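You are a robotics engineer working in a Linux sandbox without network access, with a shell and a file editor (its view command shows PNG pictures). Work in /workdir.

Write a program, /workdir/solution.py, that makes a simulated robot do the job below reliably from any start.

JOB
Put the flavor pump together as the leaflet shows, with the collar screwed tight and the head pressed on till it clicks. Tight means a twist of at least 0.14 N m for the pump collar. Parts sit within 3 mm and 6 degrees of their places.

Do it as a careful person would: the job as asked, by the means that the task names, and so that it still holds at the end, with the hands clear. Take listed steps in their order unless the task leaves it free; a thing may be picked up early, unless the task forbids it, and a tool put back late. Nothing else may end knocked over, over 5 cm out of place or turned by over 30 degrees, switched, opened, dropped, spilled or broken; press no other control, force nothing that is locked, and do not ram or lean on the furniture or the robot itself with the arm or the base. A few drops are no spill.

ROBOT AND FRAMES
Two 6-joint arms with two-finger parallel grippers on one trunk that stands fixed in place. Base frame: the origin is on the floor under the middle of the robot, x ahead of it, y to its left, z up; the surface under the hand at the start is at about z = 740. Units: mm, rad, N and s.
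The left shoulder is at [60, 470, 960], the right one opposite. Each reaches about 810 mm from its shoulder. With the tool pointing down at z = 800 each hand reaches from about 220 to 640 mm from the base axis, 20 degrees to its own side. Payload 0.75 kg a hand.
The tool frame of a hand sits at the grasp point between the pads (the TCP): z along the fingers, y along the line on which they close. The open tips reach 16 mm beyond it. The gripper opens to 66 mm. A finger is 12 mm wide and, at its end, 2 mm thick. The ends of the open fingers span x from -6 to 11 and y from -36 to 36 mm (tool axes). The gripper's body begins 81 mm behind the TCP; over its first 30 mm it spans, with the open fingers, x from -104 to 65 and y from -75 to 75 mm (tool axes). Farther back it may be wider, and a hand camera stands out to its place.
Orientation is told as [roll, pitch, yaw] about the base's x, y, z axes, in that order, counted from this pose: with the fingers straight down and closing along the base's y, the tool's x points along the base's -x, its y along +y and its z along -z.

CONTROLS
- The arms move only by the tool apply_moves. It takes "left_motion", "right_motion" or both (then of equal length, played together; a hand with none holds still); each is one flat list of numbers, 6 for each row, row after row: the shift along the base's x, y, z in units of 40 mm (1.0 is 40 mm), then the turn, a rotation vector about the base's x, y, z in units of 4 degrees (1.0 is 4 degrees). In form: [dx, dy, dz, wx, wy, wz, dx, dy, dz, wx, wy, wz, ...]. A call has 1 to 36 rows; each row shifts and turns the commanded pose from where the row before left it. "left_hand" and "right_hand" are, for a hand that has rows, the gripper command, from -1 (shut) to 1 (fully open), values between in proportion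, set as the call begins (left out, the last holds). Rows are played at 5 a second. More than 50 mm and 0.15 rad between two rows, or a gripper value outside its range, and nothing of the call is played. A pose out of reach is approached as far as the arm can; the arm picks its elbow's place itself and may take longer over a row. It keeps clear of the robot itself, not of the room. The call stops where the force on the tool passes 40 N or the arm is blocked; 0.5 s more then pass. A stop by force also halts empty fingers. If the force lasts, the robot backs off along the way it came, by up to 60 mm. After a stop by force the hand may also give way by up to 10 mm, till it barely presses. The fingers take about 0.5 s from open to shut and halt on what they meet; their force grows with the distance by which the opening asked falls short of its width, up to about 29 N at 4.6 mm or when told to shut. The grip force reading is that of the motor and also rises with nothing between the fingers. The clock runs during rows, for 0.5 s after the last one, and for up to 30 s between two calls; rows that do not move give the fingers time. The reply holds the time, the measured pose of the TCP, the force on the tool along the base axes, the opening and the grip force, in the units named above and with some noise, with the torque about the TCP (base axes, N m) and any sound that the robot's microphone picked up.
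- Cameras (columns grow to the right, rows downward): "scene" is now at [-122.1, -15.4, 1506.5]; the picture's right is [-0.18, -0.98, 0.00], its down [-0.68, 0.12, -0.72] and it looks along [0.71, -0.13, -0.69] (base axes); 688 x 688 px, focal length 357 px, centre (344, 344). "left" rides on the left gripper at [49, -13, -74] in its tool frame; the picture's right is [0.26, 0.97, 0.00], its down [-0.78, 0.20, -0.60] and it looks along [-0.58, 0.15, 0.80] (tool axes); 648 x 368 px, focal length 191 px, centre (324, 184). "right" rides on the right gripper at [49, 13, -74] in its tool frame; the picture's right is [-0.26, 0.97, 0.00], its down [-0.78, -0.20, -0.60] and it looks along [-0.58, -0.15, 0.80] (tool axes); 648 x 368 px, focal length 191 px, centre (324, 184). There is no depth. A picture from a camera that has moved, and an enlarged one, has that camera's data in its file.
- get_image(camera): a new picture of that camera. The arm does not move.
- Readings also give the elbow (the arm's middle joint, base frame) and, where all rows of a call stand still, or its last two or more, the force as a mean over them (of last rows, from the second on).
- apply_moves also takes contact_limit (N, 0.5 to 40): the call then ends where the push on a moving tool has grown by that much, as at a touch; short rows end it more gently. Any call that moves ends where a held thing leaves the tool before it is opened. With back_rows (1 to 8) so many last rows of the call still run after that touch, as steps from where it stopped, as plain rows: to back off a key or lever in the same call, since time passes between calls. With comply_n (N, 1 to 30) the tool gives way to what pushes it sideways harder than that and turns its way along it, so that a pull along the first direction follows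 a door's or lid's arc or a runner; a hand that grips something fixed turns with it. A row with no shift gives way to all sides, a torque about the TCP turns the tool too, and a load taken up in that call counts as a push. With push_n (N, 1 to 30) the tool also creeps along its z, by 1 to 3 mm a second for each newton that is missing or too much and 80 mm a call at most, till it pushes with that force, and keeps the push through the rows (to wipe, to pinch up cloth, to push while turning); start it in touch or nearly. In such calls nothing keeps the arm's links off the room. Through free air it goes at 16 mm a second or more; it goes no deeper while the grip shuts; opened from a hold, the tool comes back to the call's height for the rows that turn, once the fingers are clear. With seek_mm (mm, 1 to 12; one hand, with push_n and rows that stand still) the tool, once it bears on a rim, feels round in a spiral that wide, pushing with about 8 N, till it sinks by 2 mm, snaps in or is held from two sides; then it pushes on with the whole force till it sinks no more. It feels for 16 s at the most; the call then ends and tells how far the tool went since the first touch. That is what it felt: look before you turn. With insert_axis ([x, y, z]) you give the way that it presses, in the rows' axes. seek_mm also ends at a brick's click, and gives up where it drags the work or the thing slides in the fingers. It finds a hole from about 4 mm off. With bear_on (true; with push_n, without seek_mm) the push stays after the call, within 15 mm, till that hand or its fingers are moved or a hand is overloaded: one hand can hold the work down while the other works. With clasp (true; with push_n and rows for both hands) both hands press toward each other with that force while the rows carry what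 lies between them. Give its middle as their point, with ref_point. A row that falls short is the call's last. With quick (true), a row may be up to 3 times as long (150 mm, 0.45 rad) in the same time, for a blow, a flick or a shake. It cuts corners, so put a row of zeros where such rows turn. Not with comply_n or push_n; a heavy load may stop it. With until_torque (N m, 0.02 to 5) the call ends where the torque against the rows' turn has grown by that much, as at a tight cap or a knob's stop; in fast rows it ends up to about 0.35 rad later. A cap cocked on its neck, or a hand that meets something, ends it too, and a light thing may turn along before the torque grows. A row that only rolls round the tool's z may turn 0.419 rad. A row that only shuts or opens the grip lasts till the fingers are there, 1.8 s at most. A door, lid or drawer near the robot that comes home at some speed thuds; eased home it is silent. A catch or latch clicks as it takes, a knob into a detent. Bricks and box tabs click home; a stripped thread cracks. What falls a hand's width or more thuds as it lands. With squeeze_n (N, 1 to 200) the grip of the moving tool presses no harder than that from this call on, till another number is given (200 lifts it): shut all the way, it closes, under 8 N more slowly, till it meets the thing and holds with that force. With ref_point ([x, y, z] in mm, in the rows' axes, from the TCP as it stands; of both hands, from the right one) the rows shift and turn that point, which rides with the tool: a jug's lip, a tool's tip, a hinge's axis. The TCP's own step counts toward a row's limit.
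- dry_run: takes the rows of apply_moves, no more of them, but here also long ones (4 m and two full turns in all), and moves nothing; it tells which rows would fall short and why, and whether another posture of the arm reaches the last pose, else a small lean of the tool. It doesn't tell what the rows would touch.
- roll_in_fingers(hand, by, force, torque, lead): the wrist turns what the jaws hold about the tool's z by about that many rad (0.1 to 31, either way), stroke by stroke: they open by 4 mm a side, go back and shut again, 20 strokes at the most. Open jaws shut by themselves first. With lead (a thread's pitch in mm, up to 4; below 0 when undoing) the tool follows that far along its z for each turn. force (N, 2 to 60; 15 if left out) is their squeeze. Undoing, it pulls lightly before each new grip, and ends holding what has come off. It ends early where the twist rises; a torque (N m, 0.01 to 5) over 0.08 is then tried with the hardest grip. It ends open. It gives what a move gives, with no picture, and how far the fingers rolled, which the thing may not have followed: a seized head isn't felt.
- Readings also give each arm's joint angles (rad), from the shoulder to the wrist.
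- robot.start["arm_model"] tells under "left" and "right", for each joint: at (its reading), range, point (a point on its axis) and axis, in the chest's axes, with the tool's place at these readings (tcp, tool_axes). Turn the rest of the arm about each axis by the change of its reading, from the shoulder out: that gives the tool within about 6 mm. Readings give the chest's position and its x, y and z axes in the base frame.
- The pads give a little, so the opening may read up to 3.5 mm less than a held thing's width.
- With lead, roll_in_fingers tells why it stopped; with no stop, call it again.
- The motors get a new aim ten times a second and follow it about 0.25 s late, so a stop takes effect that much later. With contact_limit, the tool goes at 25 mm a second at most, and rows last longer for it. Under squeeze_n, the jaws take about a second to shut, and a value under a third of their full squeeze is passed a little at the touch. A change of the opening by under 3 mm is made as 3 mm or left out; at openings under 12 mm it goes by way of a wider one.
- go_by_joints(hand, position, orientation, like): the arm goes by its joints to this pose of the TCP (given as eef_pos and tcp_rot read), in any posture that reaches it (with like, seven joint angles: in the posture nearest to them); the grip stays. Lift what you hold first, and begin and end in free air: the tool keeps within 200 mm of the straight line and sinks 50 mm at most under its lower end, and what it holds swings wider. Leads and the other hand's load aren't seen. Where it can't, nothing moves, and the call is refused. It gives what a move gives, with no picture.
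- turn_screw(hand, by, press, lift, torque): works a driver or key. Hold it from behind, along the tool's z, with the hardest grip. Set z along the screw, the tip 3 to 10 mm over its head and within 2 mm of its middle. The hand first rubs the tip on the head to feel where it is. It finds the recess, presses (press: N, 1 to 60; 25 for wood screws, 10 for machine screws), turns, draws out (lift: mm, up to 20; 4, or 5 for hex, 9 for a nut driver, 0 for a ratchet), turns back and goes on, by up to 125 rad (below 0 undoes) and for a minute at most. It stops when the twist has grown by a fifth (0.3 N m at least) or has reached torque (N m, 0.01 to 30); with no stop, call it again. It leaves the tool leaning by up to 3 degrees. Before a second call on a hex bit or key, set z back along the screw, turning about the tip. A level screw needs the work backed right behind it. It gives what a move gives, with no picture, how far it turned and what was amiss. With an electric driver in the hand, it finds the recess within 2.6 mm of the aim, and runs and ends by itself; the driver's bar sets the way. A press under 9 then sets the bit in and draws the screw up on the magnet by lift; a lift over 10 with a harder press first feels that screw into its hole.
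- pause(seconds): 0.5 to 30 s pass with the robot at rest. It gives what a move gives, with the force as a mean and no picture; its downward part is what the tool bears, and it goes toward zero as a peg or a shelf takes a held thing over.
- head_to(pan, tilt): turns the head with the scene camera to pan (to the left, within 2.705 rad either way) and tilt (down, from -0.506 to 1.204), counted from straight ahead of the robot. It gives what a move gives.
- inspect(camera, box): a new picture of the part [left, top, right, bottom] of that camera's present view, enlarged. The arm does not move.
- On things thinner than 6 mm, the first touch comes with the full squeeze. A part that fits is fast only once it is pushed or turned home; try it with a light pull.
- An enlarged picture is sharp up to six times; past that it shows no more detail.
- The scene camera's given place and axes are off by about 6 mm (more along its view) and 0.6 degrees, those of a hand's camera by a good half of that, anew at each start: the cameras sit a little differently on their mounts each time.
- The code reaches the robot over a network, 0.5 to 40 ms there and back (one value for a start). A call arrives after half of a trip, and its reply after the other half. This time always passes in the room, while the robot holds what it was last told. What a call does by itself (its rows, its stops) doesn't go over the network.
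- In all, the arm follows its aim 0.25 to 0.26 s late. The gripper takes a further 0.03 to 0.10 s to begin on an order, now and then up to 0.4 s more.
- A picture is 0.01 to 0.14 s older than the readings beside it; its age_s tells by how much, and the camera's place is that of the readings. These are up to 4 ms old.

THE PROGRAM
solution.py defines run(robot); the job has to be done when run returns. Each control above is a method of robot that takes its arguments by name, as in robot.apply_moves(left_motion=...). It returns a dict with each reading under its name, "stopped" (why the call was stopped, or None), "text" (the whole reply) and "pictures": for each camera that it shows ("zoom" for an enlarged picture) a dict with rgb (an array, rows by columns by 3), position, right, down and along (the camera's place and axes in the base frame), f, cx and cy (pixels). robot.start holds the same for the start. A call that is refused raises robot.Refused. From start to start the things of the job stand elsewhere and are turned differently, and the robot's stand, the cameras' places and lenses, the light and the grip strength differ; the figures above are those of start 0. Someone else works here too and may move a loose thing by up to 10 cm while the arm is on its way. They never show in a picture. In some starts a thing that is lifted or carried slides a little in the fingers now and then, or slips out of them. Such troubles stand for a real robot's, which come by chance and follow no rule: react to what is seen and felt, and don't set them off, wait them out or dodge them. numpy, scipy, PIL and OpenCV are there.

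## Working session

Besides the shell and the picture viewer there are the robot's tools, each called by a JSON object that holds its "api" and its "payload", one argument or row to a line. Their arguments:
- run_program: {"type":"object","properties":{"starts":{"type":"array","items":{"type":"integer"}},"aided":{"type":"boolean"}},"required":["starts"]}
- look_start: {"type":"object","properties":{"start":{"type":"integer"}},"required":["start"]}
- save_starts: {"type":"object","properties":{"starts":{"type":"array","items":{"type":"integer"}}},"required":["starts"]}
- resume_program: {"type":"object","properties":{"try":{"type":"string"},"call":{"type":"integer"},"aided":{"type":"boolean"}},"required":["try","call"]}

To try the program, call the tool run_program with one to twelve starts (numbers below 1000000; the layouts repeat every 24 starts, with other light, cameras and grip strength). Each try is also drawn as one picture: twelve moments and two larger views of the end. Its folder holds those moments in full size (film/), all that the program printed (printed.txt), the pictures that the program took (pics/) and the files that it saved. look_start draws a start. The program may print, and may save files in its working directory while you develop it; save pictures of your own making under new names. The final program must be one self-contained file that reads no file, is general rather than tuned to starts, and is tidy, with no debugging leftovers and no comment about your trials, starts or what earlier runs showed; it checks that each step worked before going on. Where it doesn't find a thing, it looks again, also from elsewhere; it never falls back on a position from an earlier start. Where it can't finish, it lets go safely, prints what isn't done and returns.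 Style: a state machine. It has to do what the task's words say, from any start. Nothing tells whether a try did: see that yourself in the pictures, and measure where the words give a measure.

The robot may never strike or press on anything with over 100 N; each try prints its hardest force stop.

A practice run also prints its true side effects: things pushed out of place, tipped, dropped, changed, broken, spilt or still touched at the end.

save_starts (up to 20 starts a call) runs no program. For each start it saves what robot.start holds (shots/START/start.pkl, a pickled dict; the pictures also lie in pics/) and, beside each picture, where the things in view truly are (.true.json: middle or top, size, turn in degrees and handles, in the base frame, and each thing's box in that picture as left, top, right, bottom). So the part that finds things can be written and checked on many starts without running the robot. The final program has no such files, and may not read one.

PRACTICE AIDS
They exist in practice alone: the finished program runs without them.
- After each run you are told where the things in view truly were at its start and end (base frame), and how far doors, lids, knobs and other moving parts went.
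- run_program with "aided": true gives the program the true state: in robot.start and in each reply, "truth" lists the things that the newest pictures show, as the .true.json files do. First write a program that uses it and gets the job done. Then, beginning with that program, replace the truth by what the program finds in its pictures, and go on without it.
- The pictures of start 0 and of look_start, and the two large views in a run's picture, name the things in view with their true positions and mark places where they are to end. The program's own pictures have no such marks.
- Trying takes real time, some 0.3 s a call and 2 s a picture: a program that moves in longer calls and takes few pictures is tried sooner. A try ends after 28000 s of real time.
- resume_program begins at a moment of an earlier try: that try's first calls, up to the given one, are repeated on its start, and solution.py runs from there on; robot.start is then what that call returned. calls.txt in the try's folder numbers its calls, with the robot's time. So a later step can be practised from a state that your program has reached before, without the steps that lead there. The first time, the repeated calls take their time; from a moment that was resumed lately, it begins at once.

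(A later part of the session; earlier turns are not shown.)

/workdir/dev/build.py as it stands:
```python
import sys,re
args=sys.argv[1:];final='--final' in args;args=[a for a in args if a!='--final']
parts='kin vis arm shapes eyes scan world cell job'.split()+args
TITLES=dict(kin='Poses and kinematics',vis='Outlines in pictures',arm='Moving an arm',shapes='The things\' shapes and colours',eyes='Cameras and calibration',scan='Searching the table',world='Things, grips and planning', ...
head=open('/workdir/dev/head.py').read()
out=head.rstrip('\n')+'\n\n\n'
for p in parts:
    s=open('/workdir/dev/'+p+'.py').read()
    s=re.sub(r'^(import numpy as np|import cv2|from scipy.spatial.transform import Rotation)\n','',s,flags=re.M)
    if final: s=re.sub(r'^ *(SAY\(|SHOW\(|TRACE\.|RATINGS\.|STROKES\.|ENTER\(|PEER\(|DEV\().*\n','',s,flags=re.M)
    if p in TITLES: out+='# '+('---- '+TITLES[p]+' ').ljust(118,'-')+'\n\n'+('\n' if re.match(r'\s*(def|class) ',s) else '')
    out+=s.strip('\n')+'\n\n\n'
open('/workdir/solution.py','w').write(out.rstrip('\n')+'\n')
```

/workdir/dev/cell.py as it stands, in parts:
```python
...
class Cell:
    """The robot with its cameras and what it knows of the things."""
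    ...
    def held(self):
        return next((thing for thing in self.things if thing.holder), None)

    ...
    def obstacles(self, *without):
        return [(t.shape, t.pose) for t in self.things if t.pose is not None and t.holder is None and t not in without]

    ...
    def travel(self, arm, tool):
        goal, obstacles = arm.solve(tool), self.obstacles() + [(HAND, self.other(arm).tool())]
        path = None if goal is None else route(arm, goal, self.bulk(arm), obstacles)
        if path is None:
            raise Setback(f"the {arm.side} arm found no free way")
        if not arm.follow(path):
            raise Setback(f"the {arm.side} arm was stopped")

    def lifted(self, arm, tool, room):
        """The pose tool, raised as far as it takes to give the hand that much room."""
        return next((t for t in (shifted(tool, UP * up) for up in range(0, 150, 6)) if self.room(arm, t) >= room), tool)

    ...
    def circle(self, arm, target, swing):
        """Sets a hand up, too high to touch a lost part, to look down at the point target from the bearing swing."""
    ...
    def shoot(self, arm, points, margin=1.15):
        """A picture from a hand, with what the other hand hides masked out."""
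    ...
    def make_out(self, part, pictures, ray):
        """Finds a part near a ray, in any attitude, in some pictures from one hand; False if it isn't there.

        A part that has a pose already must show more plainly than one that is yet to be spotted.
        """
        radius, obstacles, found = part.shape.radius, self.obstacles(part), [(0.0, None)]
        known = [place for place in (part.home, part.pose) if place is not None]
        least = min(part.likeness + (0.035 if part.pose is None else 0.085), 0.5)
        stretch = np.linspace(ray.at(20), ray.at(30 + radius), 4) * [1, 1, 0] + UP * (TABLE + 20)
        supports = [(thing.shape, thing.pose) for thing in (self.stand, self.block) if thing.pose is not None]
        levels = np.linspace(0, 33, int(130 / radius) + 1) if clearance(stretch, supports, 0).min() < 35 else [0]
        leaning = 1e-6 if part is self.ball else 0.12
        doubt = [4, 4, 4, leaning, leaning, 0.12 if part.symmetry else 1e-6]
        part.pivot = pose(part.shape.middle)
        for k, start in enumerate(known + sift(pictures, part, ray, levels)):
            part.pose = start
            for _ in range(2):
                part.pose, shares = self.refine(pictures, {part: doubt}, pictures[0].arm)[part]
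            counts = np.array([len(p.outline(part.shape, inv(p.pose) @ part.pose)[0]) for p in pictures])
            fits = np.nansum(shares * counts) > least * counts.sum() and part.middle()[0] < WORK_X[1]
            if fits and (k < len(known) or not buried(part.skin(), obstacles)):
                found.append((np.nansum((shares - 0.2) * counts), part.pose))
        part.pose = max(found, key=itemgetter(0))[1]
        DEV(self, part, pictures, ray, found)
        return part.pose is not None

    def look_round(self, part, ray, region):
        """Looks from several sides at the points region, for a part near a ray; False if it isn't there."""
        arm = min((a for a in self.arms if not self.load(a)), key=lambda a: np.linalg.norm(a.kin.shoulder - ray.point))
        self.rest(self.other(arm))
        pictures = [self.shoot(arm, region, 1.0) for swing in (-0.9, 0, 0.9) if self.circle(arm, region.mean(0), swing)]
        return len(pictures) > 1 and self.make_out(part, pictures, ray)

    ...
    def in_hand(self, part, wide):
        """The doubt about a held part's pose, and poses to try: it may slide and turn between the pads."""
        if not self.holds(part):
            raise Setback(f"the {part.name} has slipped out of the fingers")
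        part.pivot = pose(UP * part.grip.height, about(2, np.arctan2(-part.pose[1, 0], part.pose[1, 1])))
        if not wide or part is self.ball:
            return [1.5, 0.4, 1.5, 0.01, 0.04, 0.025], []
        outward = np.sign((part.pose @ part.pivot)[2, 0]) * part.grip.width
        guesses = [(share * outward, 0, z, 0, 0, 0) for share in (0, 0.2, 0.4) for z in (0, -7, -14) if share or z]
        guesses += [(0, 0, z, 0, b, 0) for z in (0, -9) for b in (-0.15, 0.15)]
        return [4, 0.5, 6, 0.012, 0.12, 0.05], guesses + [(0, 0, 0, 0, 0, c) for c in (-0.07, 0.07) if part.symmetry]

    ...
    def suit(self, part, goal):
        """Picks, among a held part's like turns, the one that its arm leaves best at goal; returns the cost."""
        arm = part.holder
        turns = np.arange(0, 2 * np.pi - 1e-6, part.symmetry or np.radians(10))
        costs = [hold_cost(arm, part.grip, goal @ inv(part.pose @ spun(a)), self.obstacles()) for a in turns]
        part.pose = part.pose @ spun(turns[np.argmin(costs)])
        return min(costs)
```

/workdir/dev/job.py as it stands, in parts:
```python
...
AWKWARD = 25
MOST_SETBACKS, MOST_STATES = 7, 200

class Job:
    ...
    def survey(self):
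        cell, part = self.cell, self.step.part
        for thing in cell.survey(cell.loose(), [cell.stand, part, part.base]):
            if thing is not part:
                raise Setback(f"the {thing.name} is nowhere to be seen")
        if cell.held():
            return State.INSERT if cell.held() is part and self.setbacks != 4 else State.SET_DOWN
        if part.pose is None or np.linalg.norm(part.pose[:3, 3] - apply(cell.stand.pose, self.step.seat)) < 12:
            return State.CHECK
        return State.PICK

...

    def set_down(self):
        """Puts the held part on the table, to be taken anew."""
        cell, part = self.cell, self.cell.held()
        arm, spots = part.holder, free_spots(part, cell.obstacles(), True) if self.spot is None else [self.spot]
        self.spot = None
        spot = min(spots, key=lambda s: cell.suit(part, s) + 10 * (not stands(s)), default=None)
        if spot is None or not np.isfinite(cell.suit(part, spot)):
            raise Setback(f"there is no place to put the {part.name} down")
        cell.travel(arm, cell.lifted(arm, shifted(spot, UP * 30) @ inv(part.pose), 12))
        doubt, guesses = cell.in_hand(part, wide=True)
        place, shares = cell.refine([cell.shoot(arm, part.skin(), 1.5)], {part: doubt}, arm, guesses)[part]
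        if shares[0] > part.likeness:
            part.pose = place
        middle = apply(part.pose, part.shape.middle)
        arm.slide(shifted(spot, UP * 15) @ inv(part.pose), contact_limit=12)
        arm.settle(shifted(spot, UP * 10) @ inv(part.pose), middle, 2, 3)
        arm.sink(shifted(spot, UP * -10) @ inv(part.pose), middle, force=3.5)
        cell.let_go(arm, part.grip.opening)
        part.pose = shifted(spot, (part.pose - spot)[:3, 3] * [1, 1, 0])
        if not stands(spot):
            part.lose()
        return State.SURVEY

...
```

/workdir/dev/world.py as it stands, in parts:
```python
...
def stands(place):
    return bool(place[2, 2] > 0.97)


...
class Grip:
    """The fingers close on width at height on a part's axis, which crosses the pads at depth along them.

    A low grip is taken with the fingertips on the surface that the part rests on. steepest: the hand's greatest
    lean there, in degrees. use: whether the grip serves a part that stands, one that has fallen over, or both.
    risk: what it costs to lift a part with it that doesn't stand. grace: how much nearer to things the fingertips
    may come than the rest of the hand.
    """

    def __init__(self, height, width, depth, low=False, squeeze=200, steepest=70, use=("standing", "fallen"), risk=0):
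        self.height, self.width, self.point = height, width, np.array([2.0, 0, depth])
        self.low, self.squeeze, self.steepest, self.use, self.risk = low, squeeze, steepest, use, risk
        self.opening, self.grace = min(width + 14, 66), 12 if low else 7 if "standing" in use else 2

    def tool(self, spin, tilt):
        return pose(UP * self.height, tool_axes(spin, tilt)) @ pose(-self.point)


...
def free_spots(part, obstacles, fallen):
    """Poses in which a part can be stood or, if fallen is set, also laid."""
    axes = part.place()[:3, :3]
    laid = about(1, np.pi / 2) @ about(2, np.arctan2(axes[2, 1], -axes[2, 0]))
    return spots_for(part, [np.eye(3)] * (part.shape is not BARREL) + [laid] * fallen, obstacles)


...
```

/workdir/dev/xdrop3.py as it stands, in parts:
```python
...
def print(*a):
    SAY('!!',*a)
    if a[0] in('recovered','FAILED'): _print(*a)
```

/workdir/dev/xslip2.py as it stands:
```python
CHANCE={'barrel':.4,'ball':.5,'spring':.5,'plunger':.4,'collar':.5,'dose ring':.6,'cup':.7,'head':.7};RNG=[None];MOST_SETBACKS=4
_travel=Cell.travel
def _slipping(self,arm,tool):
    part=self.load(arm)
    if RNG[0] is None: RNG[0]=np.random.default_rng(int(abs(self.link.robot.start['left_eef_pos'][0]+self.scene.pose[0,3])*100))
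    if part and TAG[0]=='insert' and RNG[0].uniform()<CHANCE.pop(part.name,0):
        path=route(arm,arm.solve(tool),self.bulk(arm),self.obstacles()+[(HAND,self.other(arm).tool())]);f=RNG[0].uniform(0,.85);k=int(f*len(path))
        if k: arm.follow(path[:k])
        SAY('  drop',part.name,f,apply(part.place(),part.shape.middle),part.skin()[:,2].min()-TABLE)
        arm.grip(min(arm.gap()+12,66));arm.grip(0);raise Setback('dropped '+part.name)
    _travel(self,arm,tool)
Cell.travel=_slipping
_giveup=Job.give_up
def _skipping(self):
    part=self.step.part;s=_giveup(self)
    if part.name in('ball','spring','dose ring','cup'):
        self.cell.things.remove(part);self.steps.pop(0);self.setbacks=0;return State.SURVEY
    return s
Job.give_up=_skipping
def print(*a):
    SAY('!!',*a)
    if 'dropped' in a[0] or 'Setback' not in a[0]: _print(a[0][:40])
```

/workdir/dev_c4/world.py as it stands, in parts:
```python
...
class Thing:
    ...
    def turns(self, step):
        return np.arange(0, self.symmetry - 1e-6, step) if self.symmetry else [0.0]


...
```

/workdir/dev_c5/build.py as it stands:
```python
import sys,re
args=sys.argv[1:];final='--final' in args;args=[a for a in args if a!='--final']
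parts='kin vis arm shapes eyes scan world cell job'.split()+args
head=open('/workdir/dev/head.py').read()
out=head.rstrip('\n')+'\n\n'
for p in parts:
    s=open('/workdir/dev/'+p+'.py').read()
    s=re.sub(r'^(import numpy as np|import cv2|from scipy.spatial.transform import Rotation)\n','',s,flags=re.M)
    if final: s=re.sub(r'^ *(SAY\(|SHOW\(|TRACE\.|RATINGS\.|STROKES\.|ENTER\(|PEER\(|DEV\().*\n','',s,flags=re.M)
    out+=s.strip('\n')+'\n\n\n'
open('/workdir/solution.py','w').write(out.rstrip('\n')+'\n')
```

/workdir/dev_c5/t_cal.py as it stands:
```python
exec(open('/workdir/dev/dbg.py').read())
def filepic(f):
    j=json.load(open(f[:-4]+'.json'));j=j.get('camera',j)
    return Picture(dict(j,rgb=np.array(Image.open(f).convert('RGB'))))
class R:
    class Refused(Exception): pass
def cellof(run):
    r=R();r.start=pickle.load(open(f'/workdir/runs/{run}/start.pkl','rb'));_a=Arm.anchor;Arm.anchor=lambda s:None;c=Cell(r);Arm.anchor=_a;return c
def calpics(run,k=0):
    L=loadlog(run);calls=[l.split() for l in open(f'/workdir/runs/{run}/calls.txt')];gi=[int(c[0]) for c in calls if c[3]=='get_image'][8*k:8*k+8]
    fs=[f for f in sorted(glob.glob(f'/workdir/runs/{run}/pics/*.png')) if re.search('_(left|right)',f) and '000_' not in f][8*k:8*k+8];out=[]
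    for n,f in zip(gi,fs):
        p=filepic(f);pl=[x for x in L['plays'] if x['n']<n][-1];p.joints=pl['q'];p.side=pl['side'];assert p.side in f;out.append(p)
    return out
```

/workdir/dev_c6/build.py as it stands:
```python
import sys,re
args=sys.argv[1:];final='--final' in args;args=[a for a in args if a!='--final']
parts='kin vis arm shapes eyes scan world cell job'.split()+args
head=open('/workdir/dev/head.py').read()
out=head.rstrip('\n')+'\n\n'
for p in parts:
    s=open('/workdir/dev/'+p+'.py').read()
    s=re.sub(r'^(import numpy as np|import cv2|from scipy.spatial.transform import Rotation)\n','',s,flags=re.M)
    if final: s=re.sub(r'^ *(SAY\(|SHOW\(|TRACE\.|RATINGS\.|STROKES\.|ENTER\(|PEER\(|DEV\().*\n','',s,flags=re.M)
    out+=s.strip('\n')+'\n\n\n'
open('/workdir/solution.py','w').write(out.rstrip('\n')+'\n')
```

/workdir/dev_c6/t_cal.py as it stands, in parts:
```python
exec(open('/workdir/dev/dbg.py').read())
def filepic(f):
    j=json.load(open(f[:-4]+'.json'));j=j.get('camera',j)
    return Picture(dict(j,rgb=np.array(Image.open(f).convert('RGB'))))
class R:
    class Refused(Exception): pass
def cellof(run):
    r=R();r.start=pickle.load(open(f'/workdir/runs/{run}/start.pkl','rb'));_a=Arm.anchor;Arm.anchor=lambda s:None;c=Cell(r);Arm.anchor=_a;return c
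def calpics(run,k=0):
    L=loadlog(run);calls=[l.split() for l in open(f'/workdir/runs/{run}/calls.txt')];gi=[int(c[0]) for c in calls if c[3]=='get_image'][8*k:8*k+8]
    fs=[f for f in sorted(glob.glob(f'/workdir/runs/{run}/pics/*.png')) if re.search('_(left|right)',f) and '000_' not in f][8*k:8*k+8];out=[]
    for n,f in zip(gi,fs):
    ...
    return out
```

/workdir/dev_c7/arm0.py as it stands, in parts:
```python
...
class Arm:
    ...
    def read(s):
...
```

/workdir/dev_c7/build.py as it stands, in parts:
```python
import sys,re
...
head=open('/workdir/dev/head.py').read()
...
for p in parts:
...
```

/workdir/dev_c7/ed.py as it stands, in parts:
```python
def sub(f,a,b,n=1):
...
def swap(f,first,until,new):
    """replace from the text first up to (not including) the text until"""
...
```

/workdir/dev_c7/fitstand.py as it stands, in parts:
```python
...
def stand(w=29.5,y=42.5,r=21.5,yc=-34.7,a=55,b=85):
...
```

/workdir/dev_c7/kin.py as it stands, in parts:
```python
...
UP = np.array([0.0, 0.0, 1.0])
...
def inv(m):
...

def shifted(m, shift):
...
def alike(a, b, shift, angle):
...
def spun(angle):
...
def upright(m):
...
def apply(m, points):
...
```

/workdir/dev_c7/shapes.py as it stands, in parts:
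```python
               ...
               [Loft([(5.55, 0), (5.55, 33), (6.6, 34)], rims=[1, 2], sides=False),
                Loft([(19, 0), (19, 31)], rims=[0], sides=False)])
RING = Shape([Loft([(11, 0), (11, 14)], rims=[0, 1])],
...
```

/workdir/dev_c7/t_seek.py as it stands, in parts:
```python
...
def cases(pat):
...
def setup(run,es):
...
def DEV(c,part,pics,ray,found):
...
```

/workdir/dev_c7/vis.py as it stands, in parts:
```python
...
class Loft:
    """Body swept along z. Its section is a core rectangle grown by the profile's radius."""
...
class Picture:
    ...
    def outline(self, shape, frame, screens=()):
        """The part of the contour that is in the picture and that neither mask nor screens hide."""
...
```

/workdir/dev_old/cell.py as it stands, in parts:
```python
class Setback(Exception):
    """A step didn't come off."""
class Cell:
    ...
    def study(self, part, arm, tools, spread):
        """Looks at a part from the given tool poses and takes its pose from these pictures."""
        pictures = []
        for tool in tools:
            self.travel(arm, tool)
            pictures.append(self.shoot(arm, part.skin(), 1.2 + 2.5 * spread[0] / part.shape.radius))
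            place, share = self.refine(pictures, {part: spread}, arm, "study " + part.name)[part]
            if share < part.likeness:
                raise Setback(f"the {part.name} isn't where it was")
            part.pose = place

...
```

```bash
cd /workdir/dev; cat > /tmp/e1.py <<'EOF'
exec(open('/workdir/dev/ed.py').read())
swap('job.py','    def set_down(self):','        cell.travel(arm, cell.lifted(arm, shifted(spot, UP * 30)','''    def set_down(self):
        """Puts the held part on the table, to be taken anew."""
        cell, part = self.cell, self.cell.held()
        arm, spot, self.spot = part.holder, cell.parking(part) if self.spot is None else self.spot, None
        cell.suit(part, spot)
''')
sub('cell.py','''        part.pose = part.pose @ spun(turns[np.argmin(costs)])
        return min(costs)
''','''        part.pose = part.pose @ spun(turns[np.argmin(costs)])
        return min(costs)

    def parking(self, part):
        """The pose on the table in which a held part is best left, standing if it can be."""
        spots = free_spots(part, self.obstacles(), True)
        costs = [self.suit(part, spot) + 10 * (not stands(spot)) for spot in spots]
        if not np.isfinite(costs).any():
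            raise Setback(f"there is no place to put the {part.name} down")
        return spots[np.argmin(costs)]
''')
sub('cell.py','for b in (-0.15, 0.15)]','for b in (-0.3, -0.15, 0.15, 0.3)]')
sub('job.py','MOST_SETBACKS, MOST_STATES = 7, 200','MOST_SETBACKS, MOST_STATES = 11, 250')
sub('job.py','cell.held() is part and self.setbacks != 4 else','cell.held() is part and self.setbacks % 4 != 3 else')
sub('cell.py','''            counts = np.array([len(p.outline(part.shape, inv(p.pose) @ part.pose)[0]) for p in pictures])
''','''            outlines = [picture.outline(part.shape, inv(picture.pose) @ part.pose)[1] for picture in pictures]
            counts = np.array([len(np.unique(np.round(pixels / 8), axis=0)) for pixels in outlines])
''')
sub('cell.py','''        pictures = [self.shoot(arm, region, 1.0) for swing in (-0.9, 0, 0.9) if self.circle(arm, region.mean(0), swing)]
''','''        pictures = []
        for swing in (-0.9, 0, 0.9):
            if self.circle(arm, region.mean(0), swing):
                if not any(alike(arm.tool(), picture.tools[arm], 25, 0.15) for picture in pictures):
                    pictures.append(self.shoot(arm, region, 1.0))
''')
sub('shapes.py','Loft([(19, 0), (19, 31)]','Loft([(18.3, 0), (18.3, 31)]')
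sub('world.py','''    lean there, in degrees. use: whether the grip serves a part that stands, one that has fallen over, or both.
    risk: what it costs to lift a part with it that doesn't stand. grace: how much nearer to things the fingertips
    may come than the rest of the hand.
''','''    lean there, in degrees. use: whether the grip serves a part that stands, one that has fallen over, or one that is
    to be tipped upright. risk: what it costs to lift a part with it that doesn't stand. grace: how much nearer to
    things the fingertips may come than the rest of the hand.
''')
EOF
python3 /tmp/e1.py; grep -n "def alike" -A6 kin.py; grep -n "def outline" -A25 vis.py; cat kin.py | head -60
```

```text
45:def alike(a, b, shift, angle):
46-    return (np.abs(between(a, b)) < np.repeat([shift, angle], 3)).all()
47-
48-
49-def spun(angle):
50-    return pose(np.zeros(3), about(2, angle))
51-
163:    def outline(self, shape, frame, screens=()):
164-        """The part of the contour that is in the picture and that neither mask nor screens hide."""
165-        points, pixels, normals = self.contour(shape, frame)
166-        seen = apply(frame, points)
167-        keep = (pixels > 3).all(1) & (pixels < self.size - 4).all(1)
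168-        index = np.round(pixels[keep]).astype(int)
169-        keep[keep] = self.blocked[index[:, 1], index[:, 0]] == 0
170-        for screen, place in screens:
171-            middle, ways = apply(place, screen.middle), unit(seen)
172-            near = keep & (np.linalg.norm(middle - ways * (ways @ middle)[:, None], axis=1) < screen.radius)
173-            if near.any():
174-                keep[near] = ~screen.hides(apply(inv(place), seen[near]), inv(place)[:3, 3])
175-        return points[keep], pixels[keep], normals[keep]
176-
177-    def steps_across(self, pixels, normals, reach):
178-        """Edges on each point's normal: their offsets and their weights from 0 to 1."""
179-        offsets = np.arange(-reach - 2, reach + 3, dtype=float)
180-        line = pixels[:, None] + offsets[:, None] * normals[:, None]
181-        along = normals @ [[0, 1], [-1, 0]]
182-        strips = [self.sample(line + k * along[:, None]) for k in (-2.5, -1.2, 0, 1.2, 2.5)]
183-        profile = np.mean(strips, axis=0)
184-        across = np.linalg.norm(profile[:, 2:] - profile[:, :-2], axis=2) / 2
185-        askew = np.linalg.norm(strips[4] - strips[0], axis=2)[:, 2:-2] / 5
186-        low, mid, high = across[:, :-2], across[:, 1:-1], across[:, 2:]
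187-        peak = (mid > low) & (mid >= high)
188-        shift = np.where(peak, 0.5 * (low - high) / np.minimum(low - 2 * mid + high, -1e-9), 0)
import numpy as np
from scipy.spatial.transform import Rotation

UP = np.array([0.0, 0.0, 1.0])
TOOL_DOWN = np.diag([-1.0, 1.0, -1.0])


def turn(vector):
    return Rotation.from_rotvec(vector).as_matrix()


def turn_of(matrix):
    return Rotation.from_matrix(matrix).as_rotvec()


def about(axis, angle):
    c, s = np.cos(angle), np.sin(angle)
    i, j = (axis + 1) % 3, (axis + 2) % 3
    m = np.eye(3)
    m[i, i], m[i, j], m[j, i], m[j, j] = c, -s, s, c
    return m


def pose(point, axes=None):
    m = np.eye(4)
    m[:3, 3] = point
    if axes is not None:
        m[:3, :3] = axes
    return m


def inv(m):
    return pose(-m[:3, :3].T @ m[:3, 3], m[:3, :3].T)


def shifted(m, shift):
    return pose(m[:3, 3] + shift, m[:3, :3])


def between(a, b):
    """Shift and rotation vector, in base axes, that take pose a to pose b."""
    return np.append(b[:3, 3] - a[:3, 3], turn_of(b[:3, :3] @ a[:3, :3].T))


def alike(a, b, shift, angle):
    return (np.abs(between(a, b)) < np.repeat([shift, angle], 3)).all()


def spun(angle):
    return pose(np.zeros(3), about(2, angle))


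def yaw_of(m):
    return np.arctan2(m[1, 0] - m[0, 1], m[0, 0] + m[1, 1])


def upright(m):
    return pose(m[:3, 3], about(2, yaw_of(m)))
```

```bash
cd /workdir/dev; cat > /tmp/e2.py <<'EOF'
exec(open('/workdir/dev/ed.py').read())
sub('job.py','MOST_SETBACKS, MOST_STATES = 11, 250','MOST_SETBACKS, MOST_STATES = 9, 250')
sub('cell.py','return len(pictures) > 1 and self.make_out(part, pictures, ray)','return bool(pictures) and self.make_out(part, pictures, ray)')
EOF
python3 /tmp/e2.py; python3 -c "
import numpy as np;print(np.unique(np.zeros((0,2)),axis=0).shape, np.__version__)"; cat dbg.py | head -20; cat t_seek.py; ls ../runs | tail -45 | tr '\n' ' '
```

```text
(0, 2) 2.3.5
import traceback
import sys,os,pickle,glob,json,time,re
exec(open('/workdir/dev/head.py').read())
from PIL import Image
np.set_printoptions(precision=2,suppress=True,linewidth=170)
for _m in('kin','vis','arm','shapes','eyes','scan','world','cell','job'): exec(compile(open(f'/workdir/dev/{_m}.py').read(),f'/workdir/dev/{_m}.py','exec'))
TRACE=[];RATINGS=[];STROKES=[]
def SAY(*a): print(*[round(float(v),2) if isinstance(v,(float,np.floating)) else v for v in a])
def SHOW(*a): pass
ENTER=PEER=DEV=SHOW
NAMES={'stand':'pump stand','drying block':'drying block','jar':'square pump jar','barrel':'pump barrel','ball':'valve ball','spring':'return spring','plunger':'pump plunger','collar':'pump collar','dose ring':'dose ring','cup':'dosing cup','head':'pump head'}
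def save(im,p='/tmp/m.png'): Image.fromarray(im).save(p)
def topic(e):
    p=Picture(dict(rgb=e['rgb'] if 'rgb' in e else cv2.imdecode(e['png'],1),f=e['f'],cx=e['centre'][0]+.5,cy=e['centre'][1]+.5,position=e['pose'][:3,3],right=e['pose'][:3,0],down=e['pose'][:3,1],along=e['pose'][:3,2]))
    p.blocked=np.unpackbits(e['blocked'])[:p.blocked.size].reshape(p.blocked.shape);return p
def draw(pic,items=(),scale=1,gamma=0.7,text=None,stretch=False,mask=True,flip=False):
    im=pic.rgb/255.
    if stretch:
        lo,hi=np.percentile(im,[stretch,99.7]);im=np.clip((im-lo)/(hi-lo),0,1)
    im=(255*im**gamma).astype(np.uint8)
exec(open('/workdir/dev/t_cal.py').read())
def cases(pat):
    for d in sorted(glob.glob('/workdir/runs/'+pat)):
        run=os.path.basename(d)
        if not os.path.exists(d+'/log.pkl'): continue
        L=[e for e in loadlog(run)['log'] if e['tag']=='seek']
        for n in sorted({e['n'] for e in L}): yield run,n,[e for e in L if e['n']==n]
def setup(run,es):
    c=cellof(run);e=es[0];t=next(t for t in c.things if t.name==e['name'])
    for o in c.things: o.pose=e['poses'][o.name]
    got=t.pose;t.pose=None;t.home=e['home'];pics=[topic(e) for e in es]
    for p in pics: p.arm=c.arms[0];p.tools={c.arms[0]:p.pose}
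    ray=Ray(e['point'],e['slope'] if 'slope' in e else np.array([-122,-15,1506.])-e['point'])
    return c,t,pics,ray,got,e['truth'].get(NAMES[t.name])
def DEV(c,part,pics,ray,found):
    f=sorted(found[1:],key=lambda f:-f[0]);seen=[]
    for m,p in f:
        k=(int(m),int(np.degrees(np.arccos(min(p[2,2],1)))),int(np.degrees(np.arctan2(p[1,2],p[0,2]))),int(np.degrees(np.arctan2(p[2,1],-p[2,0]))%90))
        if not any(abs(k[1]-s[1])+abs(k[2]-s[2])*(k[1]>8)<10 for s in seen): seen.append(k)
    sh=None if part.pose is None else c.refine(pics,{part:[1e-3]*6},c.arms[0])[part][1]
    cn=None if sh is None else np.array([len(p.outline(part.shape,inv(p.pose)@part.pose)[0]) for p in pics])
    print('  ',None if sh is None else round(np.nansum(sh*cn)/cn.sum(),2),None if part.pose is None else apply(part.pose,part.shape.middle).round(),sh,seen[:2],flush=True)
if __name__=='__main__':
    k,m=int(sys.argv[2]),int(sys.argv[3])
    for i,(run,n,es) in enumerate(cases(sys.argv[1])):
        if i%m!=k or run[-3:]=='120' and n>8 or run[-3:]=='127' and n>31: continue
        c,t,pics,ray,got,u=setup(run,es);print(run[4:],n,t.name,ray.point[:2].round(),u and (u['centre'],u['tilt']),end='');c.make_out(t,pics,ray)
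032_start131 032_start132 032_start133 032_start35 032_start73 032_start78 033_start144 033_start145 033_start146 033_start147 033_start149 033_start152 033_start153 033_start154 033_start155 033_start156 034_start146 035_start145 036_start168 036_start169 036_start171 036_start172 036_start174 036_start175 036_start177 036_start178 036_start180 036_start181 037_start192 037_start193 037_start194 037_start195 037_start196 037_start197 037_start198 037_start199 037_start200 037_start201 038_start199 039_start216 039_start217 039_start219 039_start221 039_start223 039_start225 
```

```bash
cd /workdir/dev; (python3 mock.py 0 1 2 3 4 5 6 > /tmp/mock_a.txt 2>&1 &) ; python3 mock.py 7 8 9 10 11 12 13 > /tmp/mock_b.txt 2>&1; sleep 20; cat /tmp/mock_a.txt /tmp/mock_b.txt | cut -c1-260
```

```text
0 jar L6/50 | bar R8/55 | bal R7/25 | spr R6/50 | plu R6/50 | col L10/50 | sw L10/50/40 | rin L9/45 | cup L2/30 | hea R8/50 q2 0.70 INSERT collar q4 0.31 SCREW collar 7s
1 jar L8/50 | bar R4/40 | bal R5/30 | spr R3/35 | plu R2/35 | col L0/15* | col R5/40 | sw R5/35/60 | rin R4/35 | cup L2/35 | hea R4/40 q2 0.93 INSERT jar q4 0.37 INSERT jar 14s
2 jar L13/55 | bar R4/40 | bal R4/15 | spr R3/40 | plu R2/40 | col L0/20* | col R6/40 | sw R6/40/50 | rin R4/40 | cup R2/30 | hea R4/40 q2 0.83 INSERT jar q4 0.28 INSERT jar 12s
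3 jar L12/60 | bar R4/40 | bal R3/10 | spr R3/40 | plu R2/40 | col L0/20* | col R5/40 | sw R6/40/60 | rin R4/40 | cup L3/35 | hea R4/45 q2 0.90 INSERT jar q4 0.30 INSERT jar 14s
4 jar L3/40 | bar R6/45 | bal R4/10 | spr R5/45 | plu R4/45 | col L7/45 | sw L7/45/50 | rin R5/45 | cup L3/40 | hea R6/50 q2 0.81 INSERT barrel q4 0.36 SCREW collar 7s
5 jar L8/50 | bar R5/45 | bal R3/10 | spr R4/40 | plu R3/40 | col L0/15* | col R6/45 | sw R7/40/50 | rin R5/40 | cup L7/45 | hea R5/45 q2 0.90 INSERT cup q4 0.40 INSERT jar 14s
6 jar L7/50 | bar R4/40 | bal R3/10 | spr R3/40 | plu R2/35 | col L13/50 | sw R6/40/60 | rin R4/40 | cup R1/25 | hea R4/40 q2 0.68 INSERT collar q4 0.35 CHECK cup 8s
7 jar L5/50 | bar R4/40 | bal R4/20 | spr R3/40 | plu R2/40 | col L10/50 | sw R6/40/60 | rin R4/40 | cup R2/30 | hea R4/40 q2 0.74 INSERT collar q4 0.38 INSERT collar 8s
8 jar L7/50 | bar R5/40 | bal R5/20 | spr R4/40 | plu R3/40 | col L12/50 | sw R6/40/60 | rin R5/40 | cup L2/30 | hea R5/45 q2 0.70 INSERT collar q4 0.38 INSERT collar 7s
9 jar R5/45 | bar R7/55 | bal R5/10 | spr R6/45 | plu R5/50 | col L2/30* | col R10/50 | sw R10/50/60 | rin R7/45 | cup R1/30 | hea R12/50 q2 0.65 INSERT head q4 0.28 SCREW collar 12s
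10 ?drying block | jar L7/55 | bar R4/35 | bal R5/25 | spr R3/35 | plu R2/35 | col L9/50 | sw R5/35/60 | rin R3/35 | cup L2/30 | hea R4/35 q2 0.82 INSERT collar q4 0.35 INSERT cup 10s
11 jar L13/60 | bar R8/50 | bal R7/25 | spr R6/50 | plu R6/50 | col L3/35* | col R10/50 | sw R10/50/50 | rin R9/45 | cup L9/50 | hea R8/50 q2 0.77 INSERT barrel q4 0.30 SCREW collar 12s
12 jar L9/55 | bar R3/35 | bal R4/25 | spr R2/35 | plu R1/35 | col L0/15* | col R5/35 | sw R5/35/60 | rin R3/30 | cup L4/40 | hea R3/35 q2 0.92 INSERT jar q4 0.37 INSERT jar 13s
13 jar L7/50 | bar R4/40 | bal R3/10 | spr R3/35 | plu R2/35 | col L0/10* | col R5/40 | sw R6/40/60 | rin R4/35 | cup L2/35 | hea R3/40 q2 0.91 CALIBRATE jar q4 0.36 INSERT cup 14s
```

```bash
cd /workdir/dev; cat > t_reg.py <<'EOF'
exec(open('/workdir/dev/t_seek.py').read().split("def DEV")[0])
k,m=int(sys.argv[2]),int(sys.argv[3])
for i,(run,n,es) in enumerate(cases(sys.argv[1])):
    if i%m!=k: continue
    c,t,pics,ray,got,u=setup(run,es)
    if got is None and (u is None or np.linalg.norm(np.array(u['centre'][:2])-ray.point[:2])>60) and i%3: continue
    c.make_out(t,pics,ray)
    def d(p): return None if p is None else (round(float(np.linalg.norm(apply(p,t.shape.middle)-u['centre']))) if u else '?',int(np.degrees(np.arccos(min(p[2,2],1)))))
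    a,b=d(got),d(t.pose)
    same=(a is None and b is None) or (a is not None and b is not None and a[0]!='?' and abs(a[0]-b[0])<4 and abs(a[1]-b[1])<12)
    print('same' if same else 'DIFF',run[4:],n,t.name,u and u['tilt'],a,b,flush=True)
EOF
(timeout 560 python3 t_reg.py '036*' 0 2 > /tmp/r0.txt 2>&1 &); timeout 560 python3 t_reg.py '036*' 1 2 > /tmp/r1.txt 2>&1; cat /tmp/r0.txt /tmp/r1.txt | grep -c same; cat /tmp/r0.txt /tmp/r1.txt | grep -v same
```

```text
61
Traceback (most recent call last):
  File "/workdir/dev/t_reg.py", line 5, in <module>
    c,t,pics,ray,got,u=setup(run,es)
                       ~~~~~^^^^^^^^
  File "<string>", line 10, in setup
KeyError: 'ball'
Traceback (most recent call last):
  File "/workdir/dev/t_reg.py", line 5, in <module>
    c,t,pics,ray,got,u=setup(run,es)
                       ~~~~~^^^^^^^^
  File "<string>", line 10, in setup
KeyError: 'ball'
```

```bash
cat /tmp/r0.txt /tmp/r1.txt | grep -E "collar|cup|head" | sort -k2 | head -50
```

```text
same start168 107 head 0 (7, 0) (6, 0)
same start168 108 head 0 (6, 0) (6, 0)
same start168 95 cup 85 (5, 86) (5, 86)
same start168 96 cup 85 (5, 85) (5, 85)
same start169 51 collar 90 (2, 90) (2, 89)
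same start169 52 collar 90 (2, 90) (2, 90)
same start171 91 head 0 (5, 0) (5, 0)
same start171 92 head 0 (5, 0) (5, 0)
same start174 59 collar 112 None None
same start174 62 collar 112 None None
same start174 67 collar 112 None None
same start174 70 collar 112 None None
same start174 75 collar 112 None None
same start174 78 collar 112 None None
same start174 83 collar 112 None None
same start174 86 collar 112 None None
same start175 80 cup 85 (6, 85) (6, 85)
same start175 81 cup 85 (6, 85) (6, 85)
same start175 85 cup 85 (4, 85) (4, 85)
same start175 86 cup 85 (4, 85) (4, 85)
```

```bash
cd /workdir/dev; sed -i "1s/.*/CHANCE={'jar':.25,'barrel':.15,'ball':.15,'spring':.15,'plunger':.15,'collar':.4,'dose ring':.25,'cup':.35,'head':.9};RNG=[None];MOST_SETBACKS=5/" xslip2.py; python3 build.py xdev xslip2
```

```text
(no output)
```

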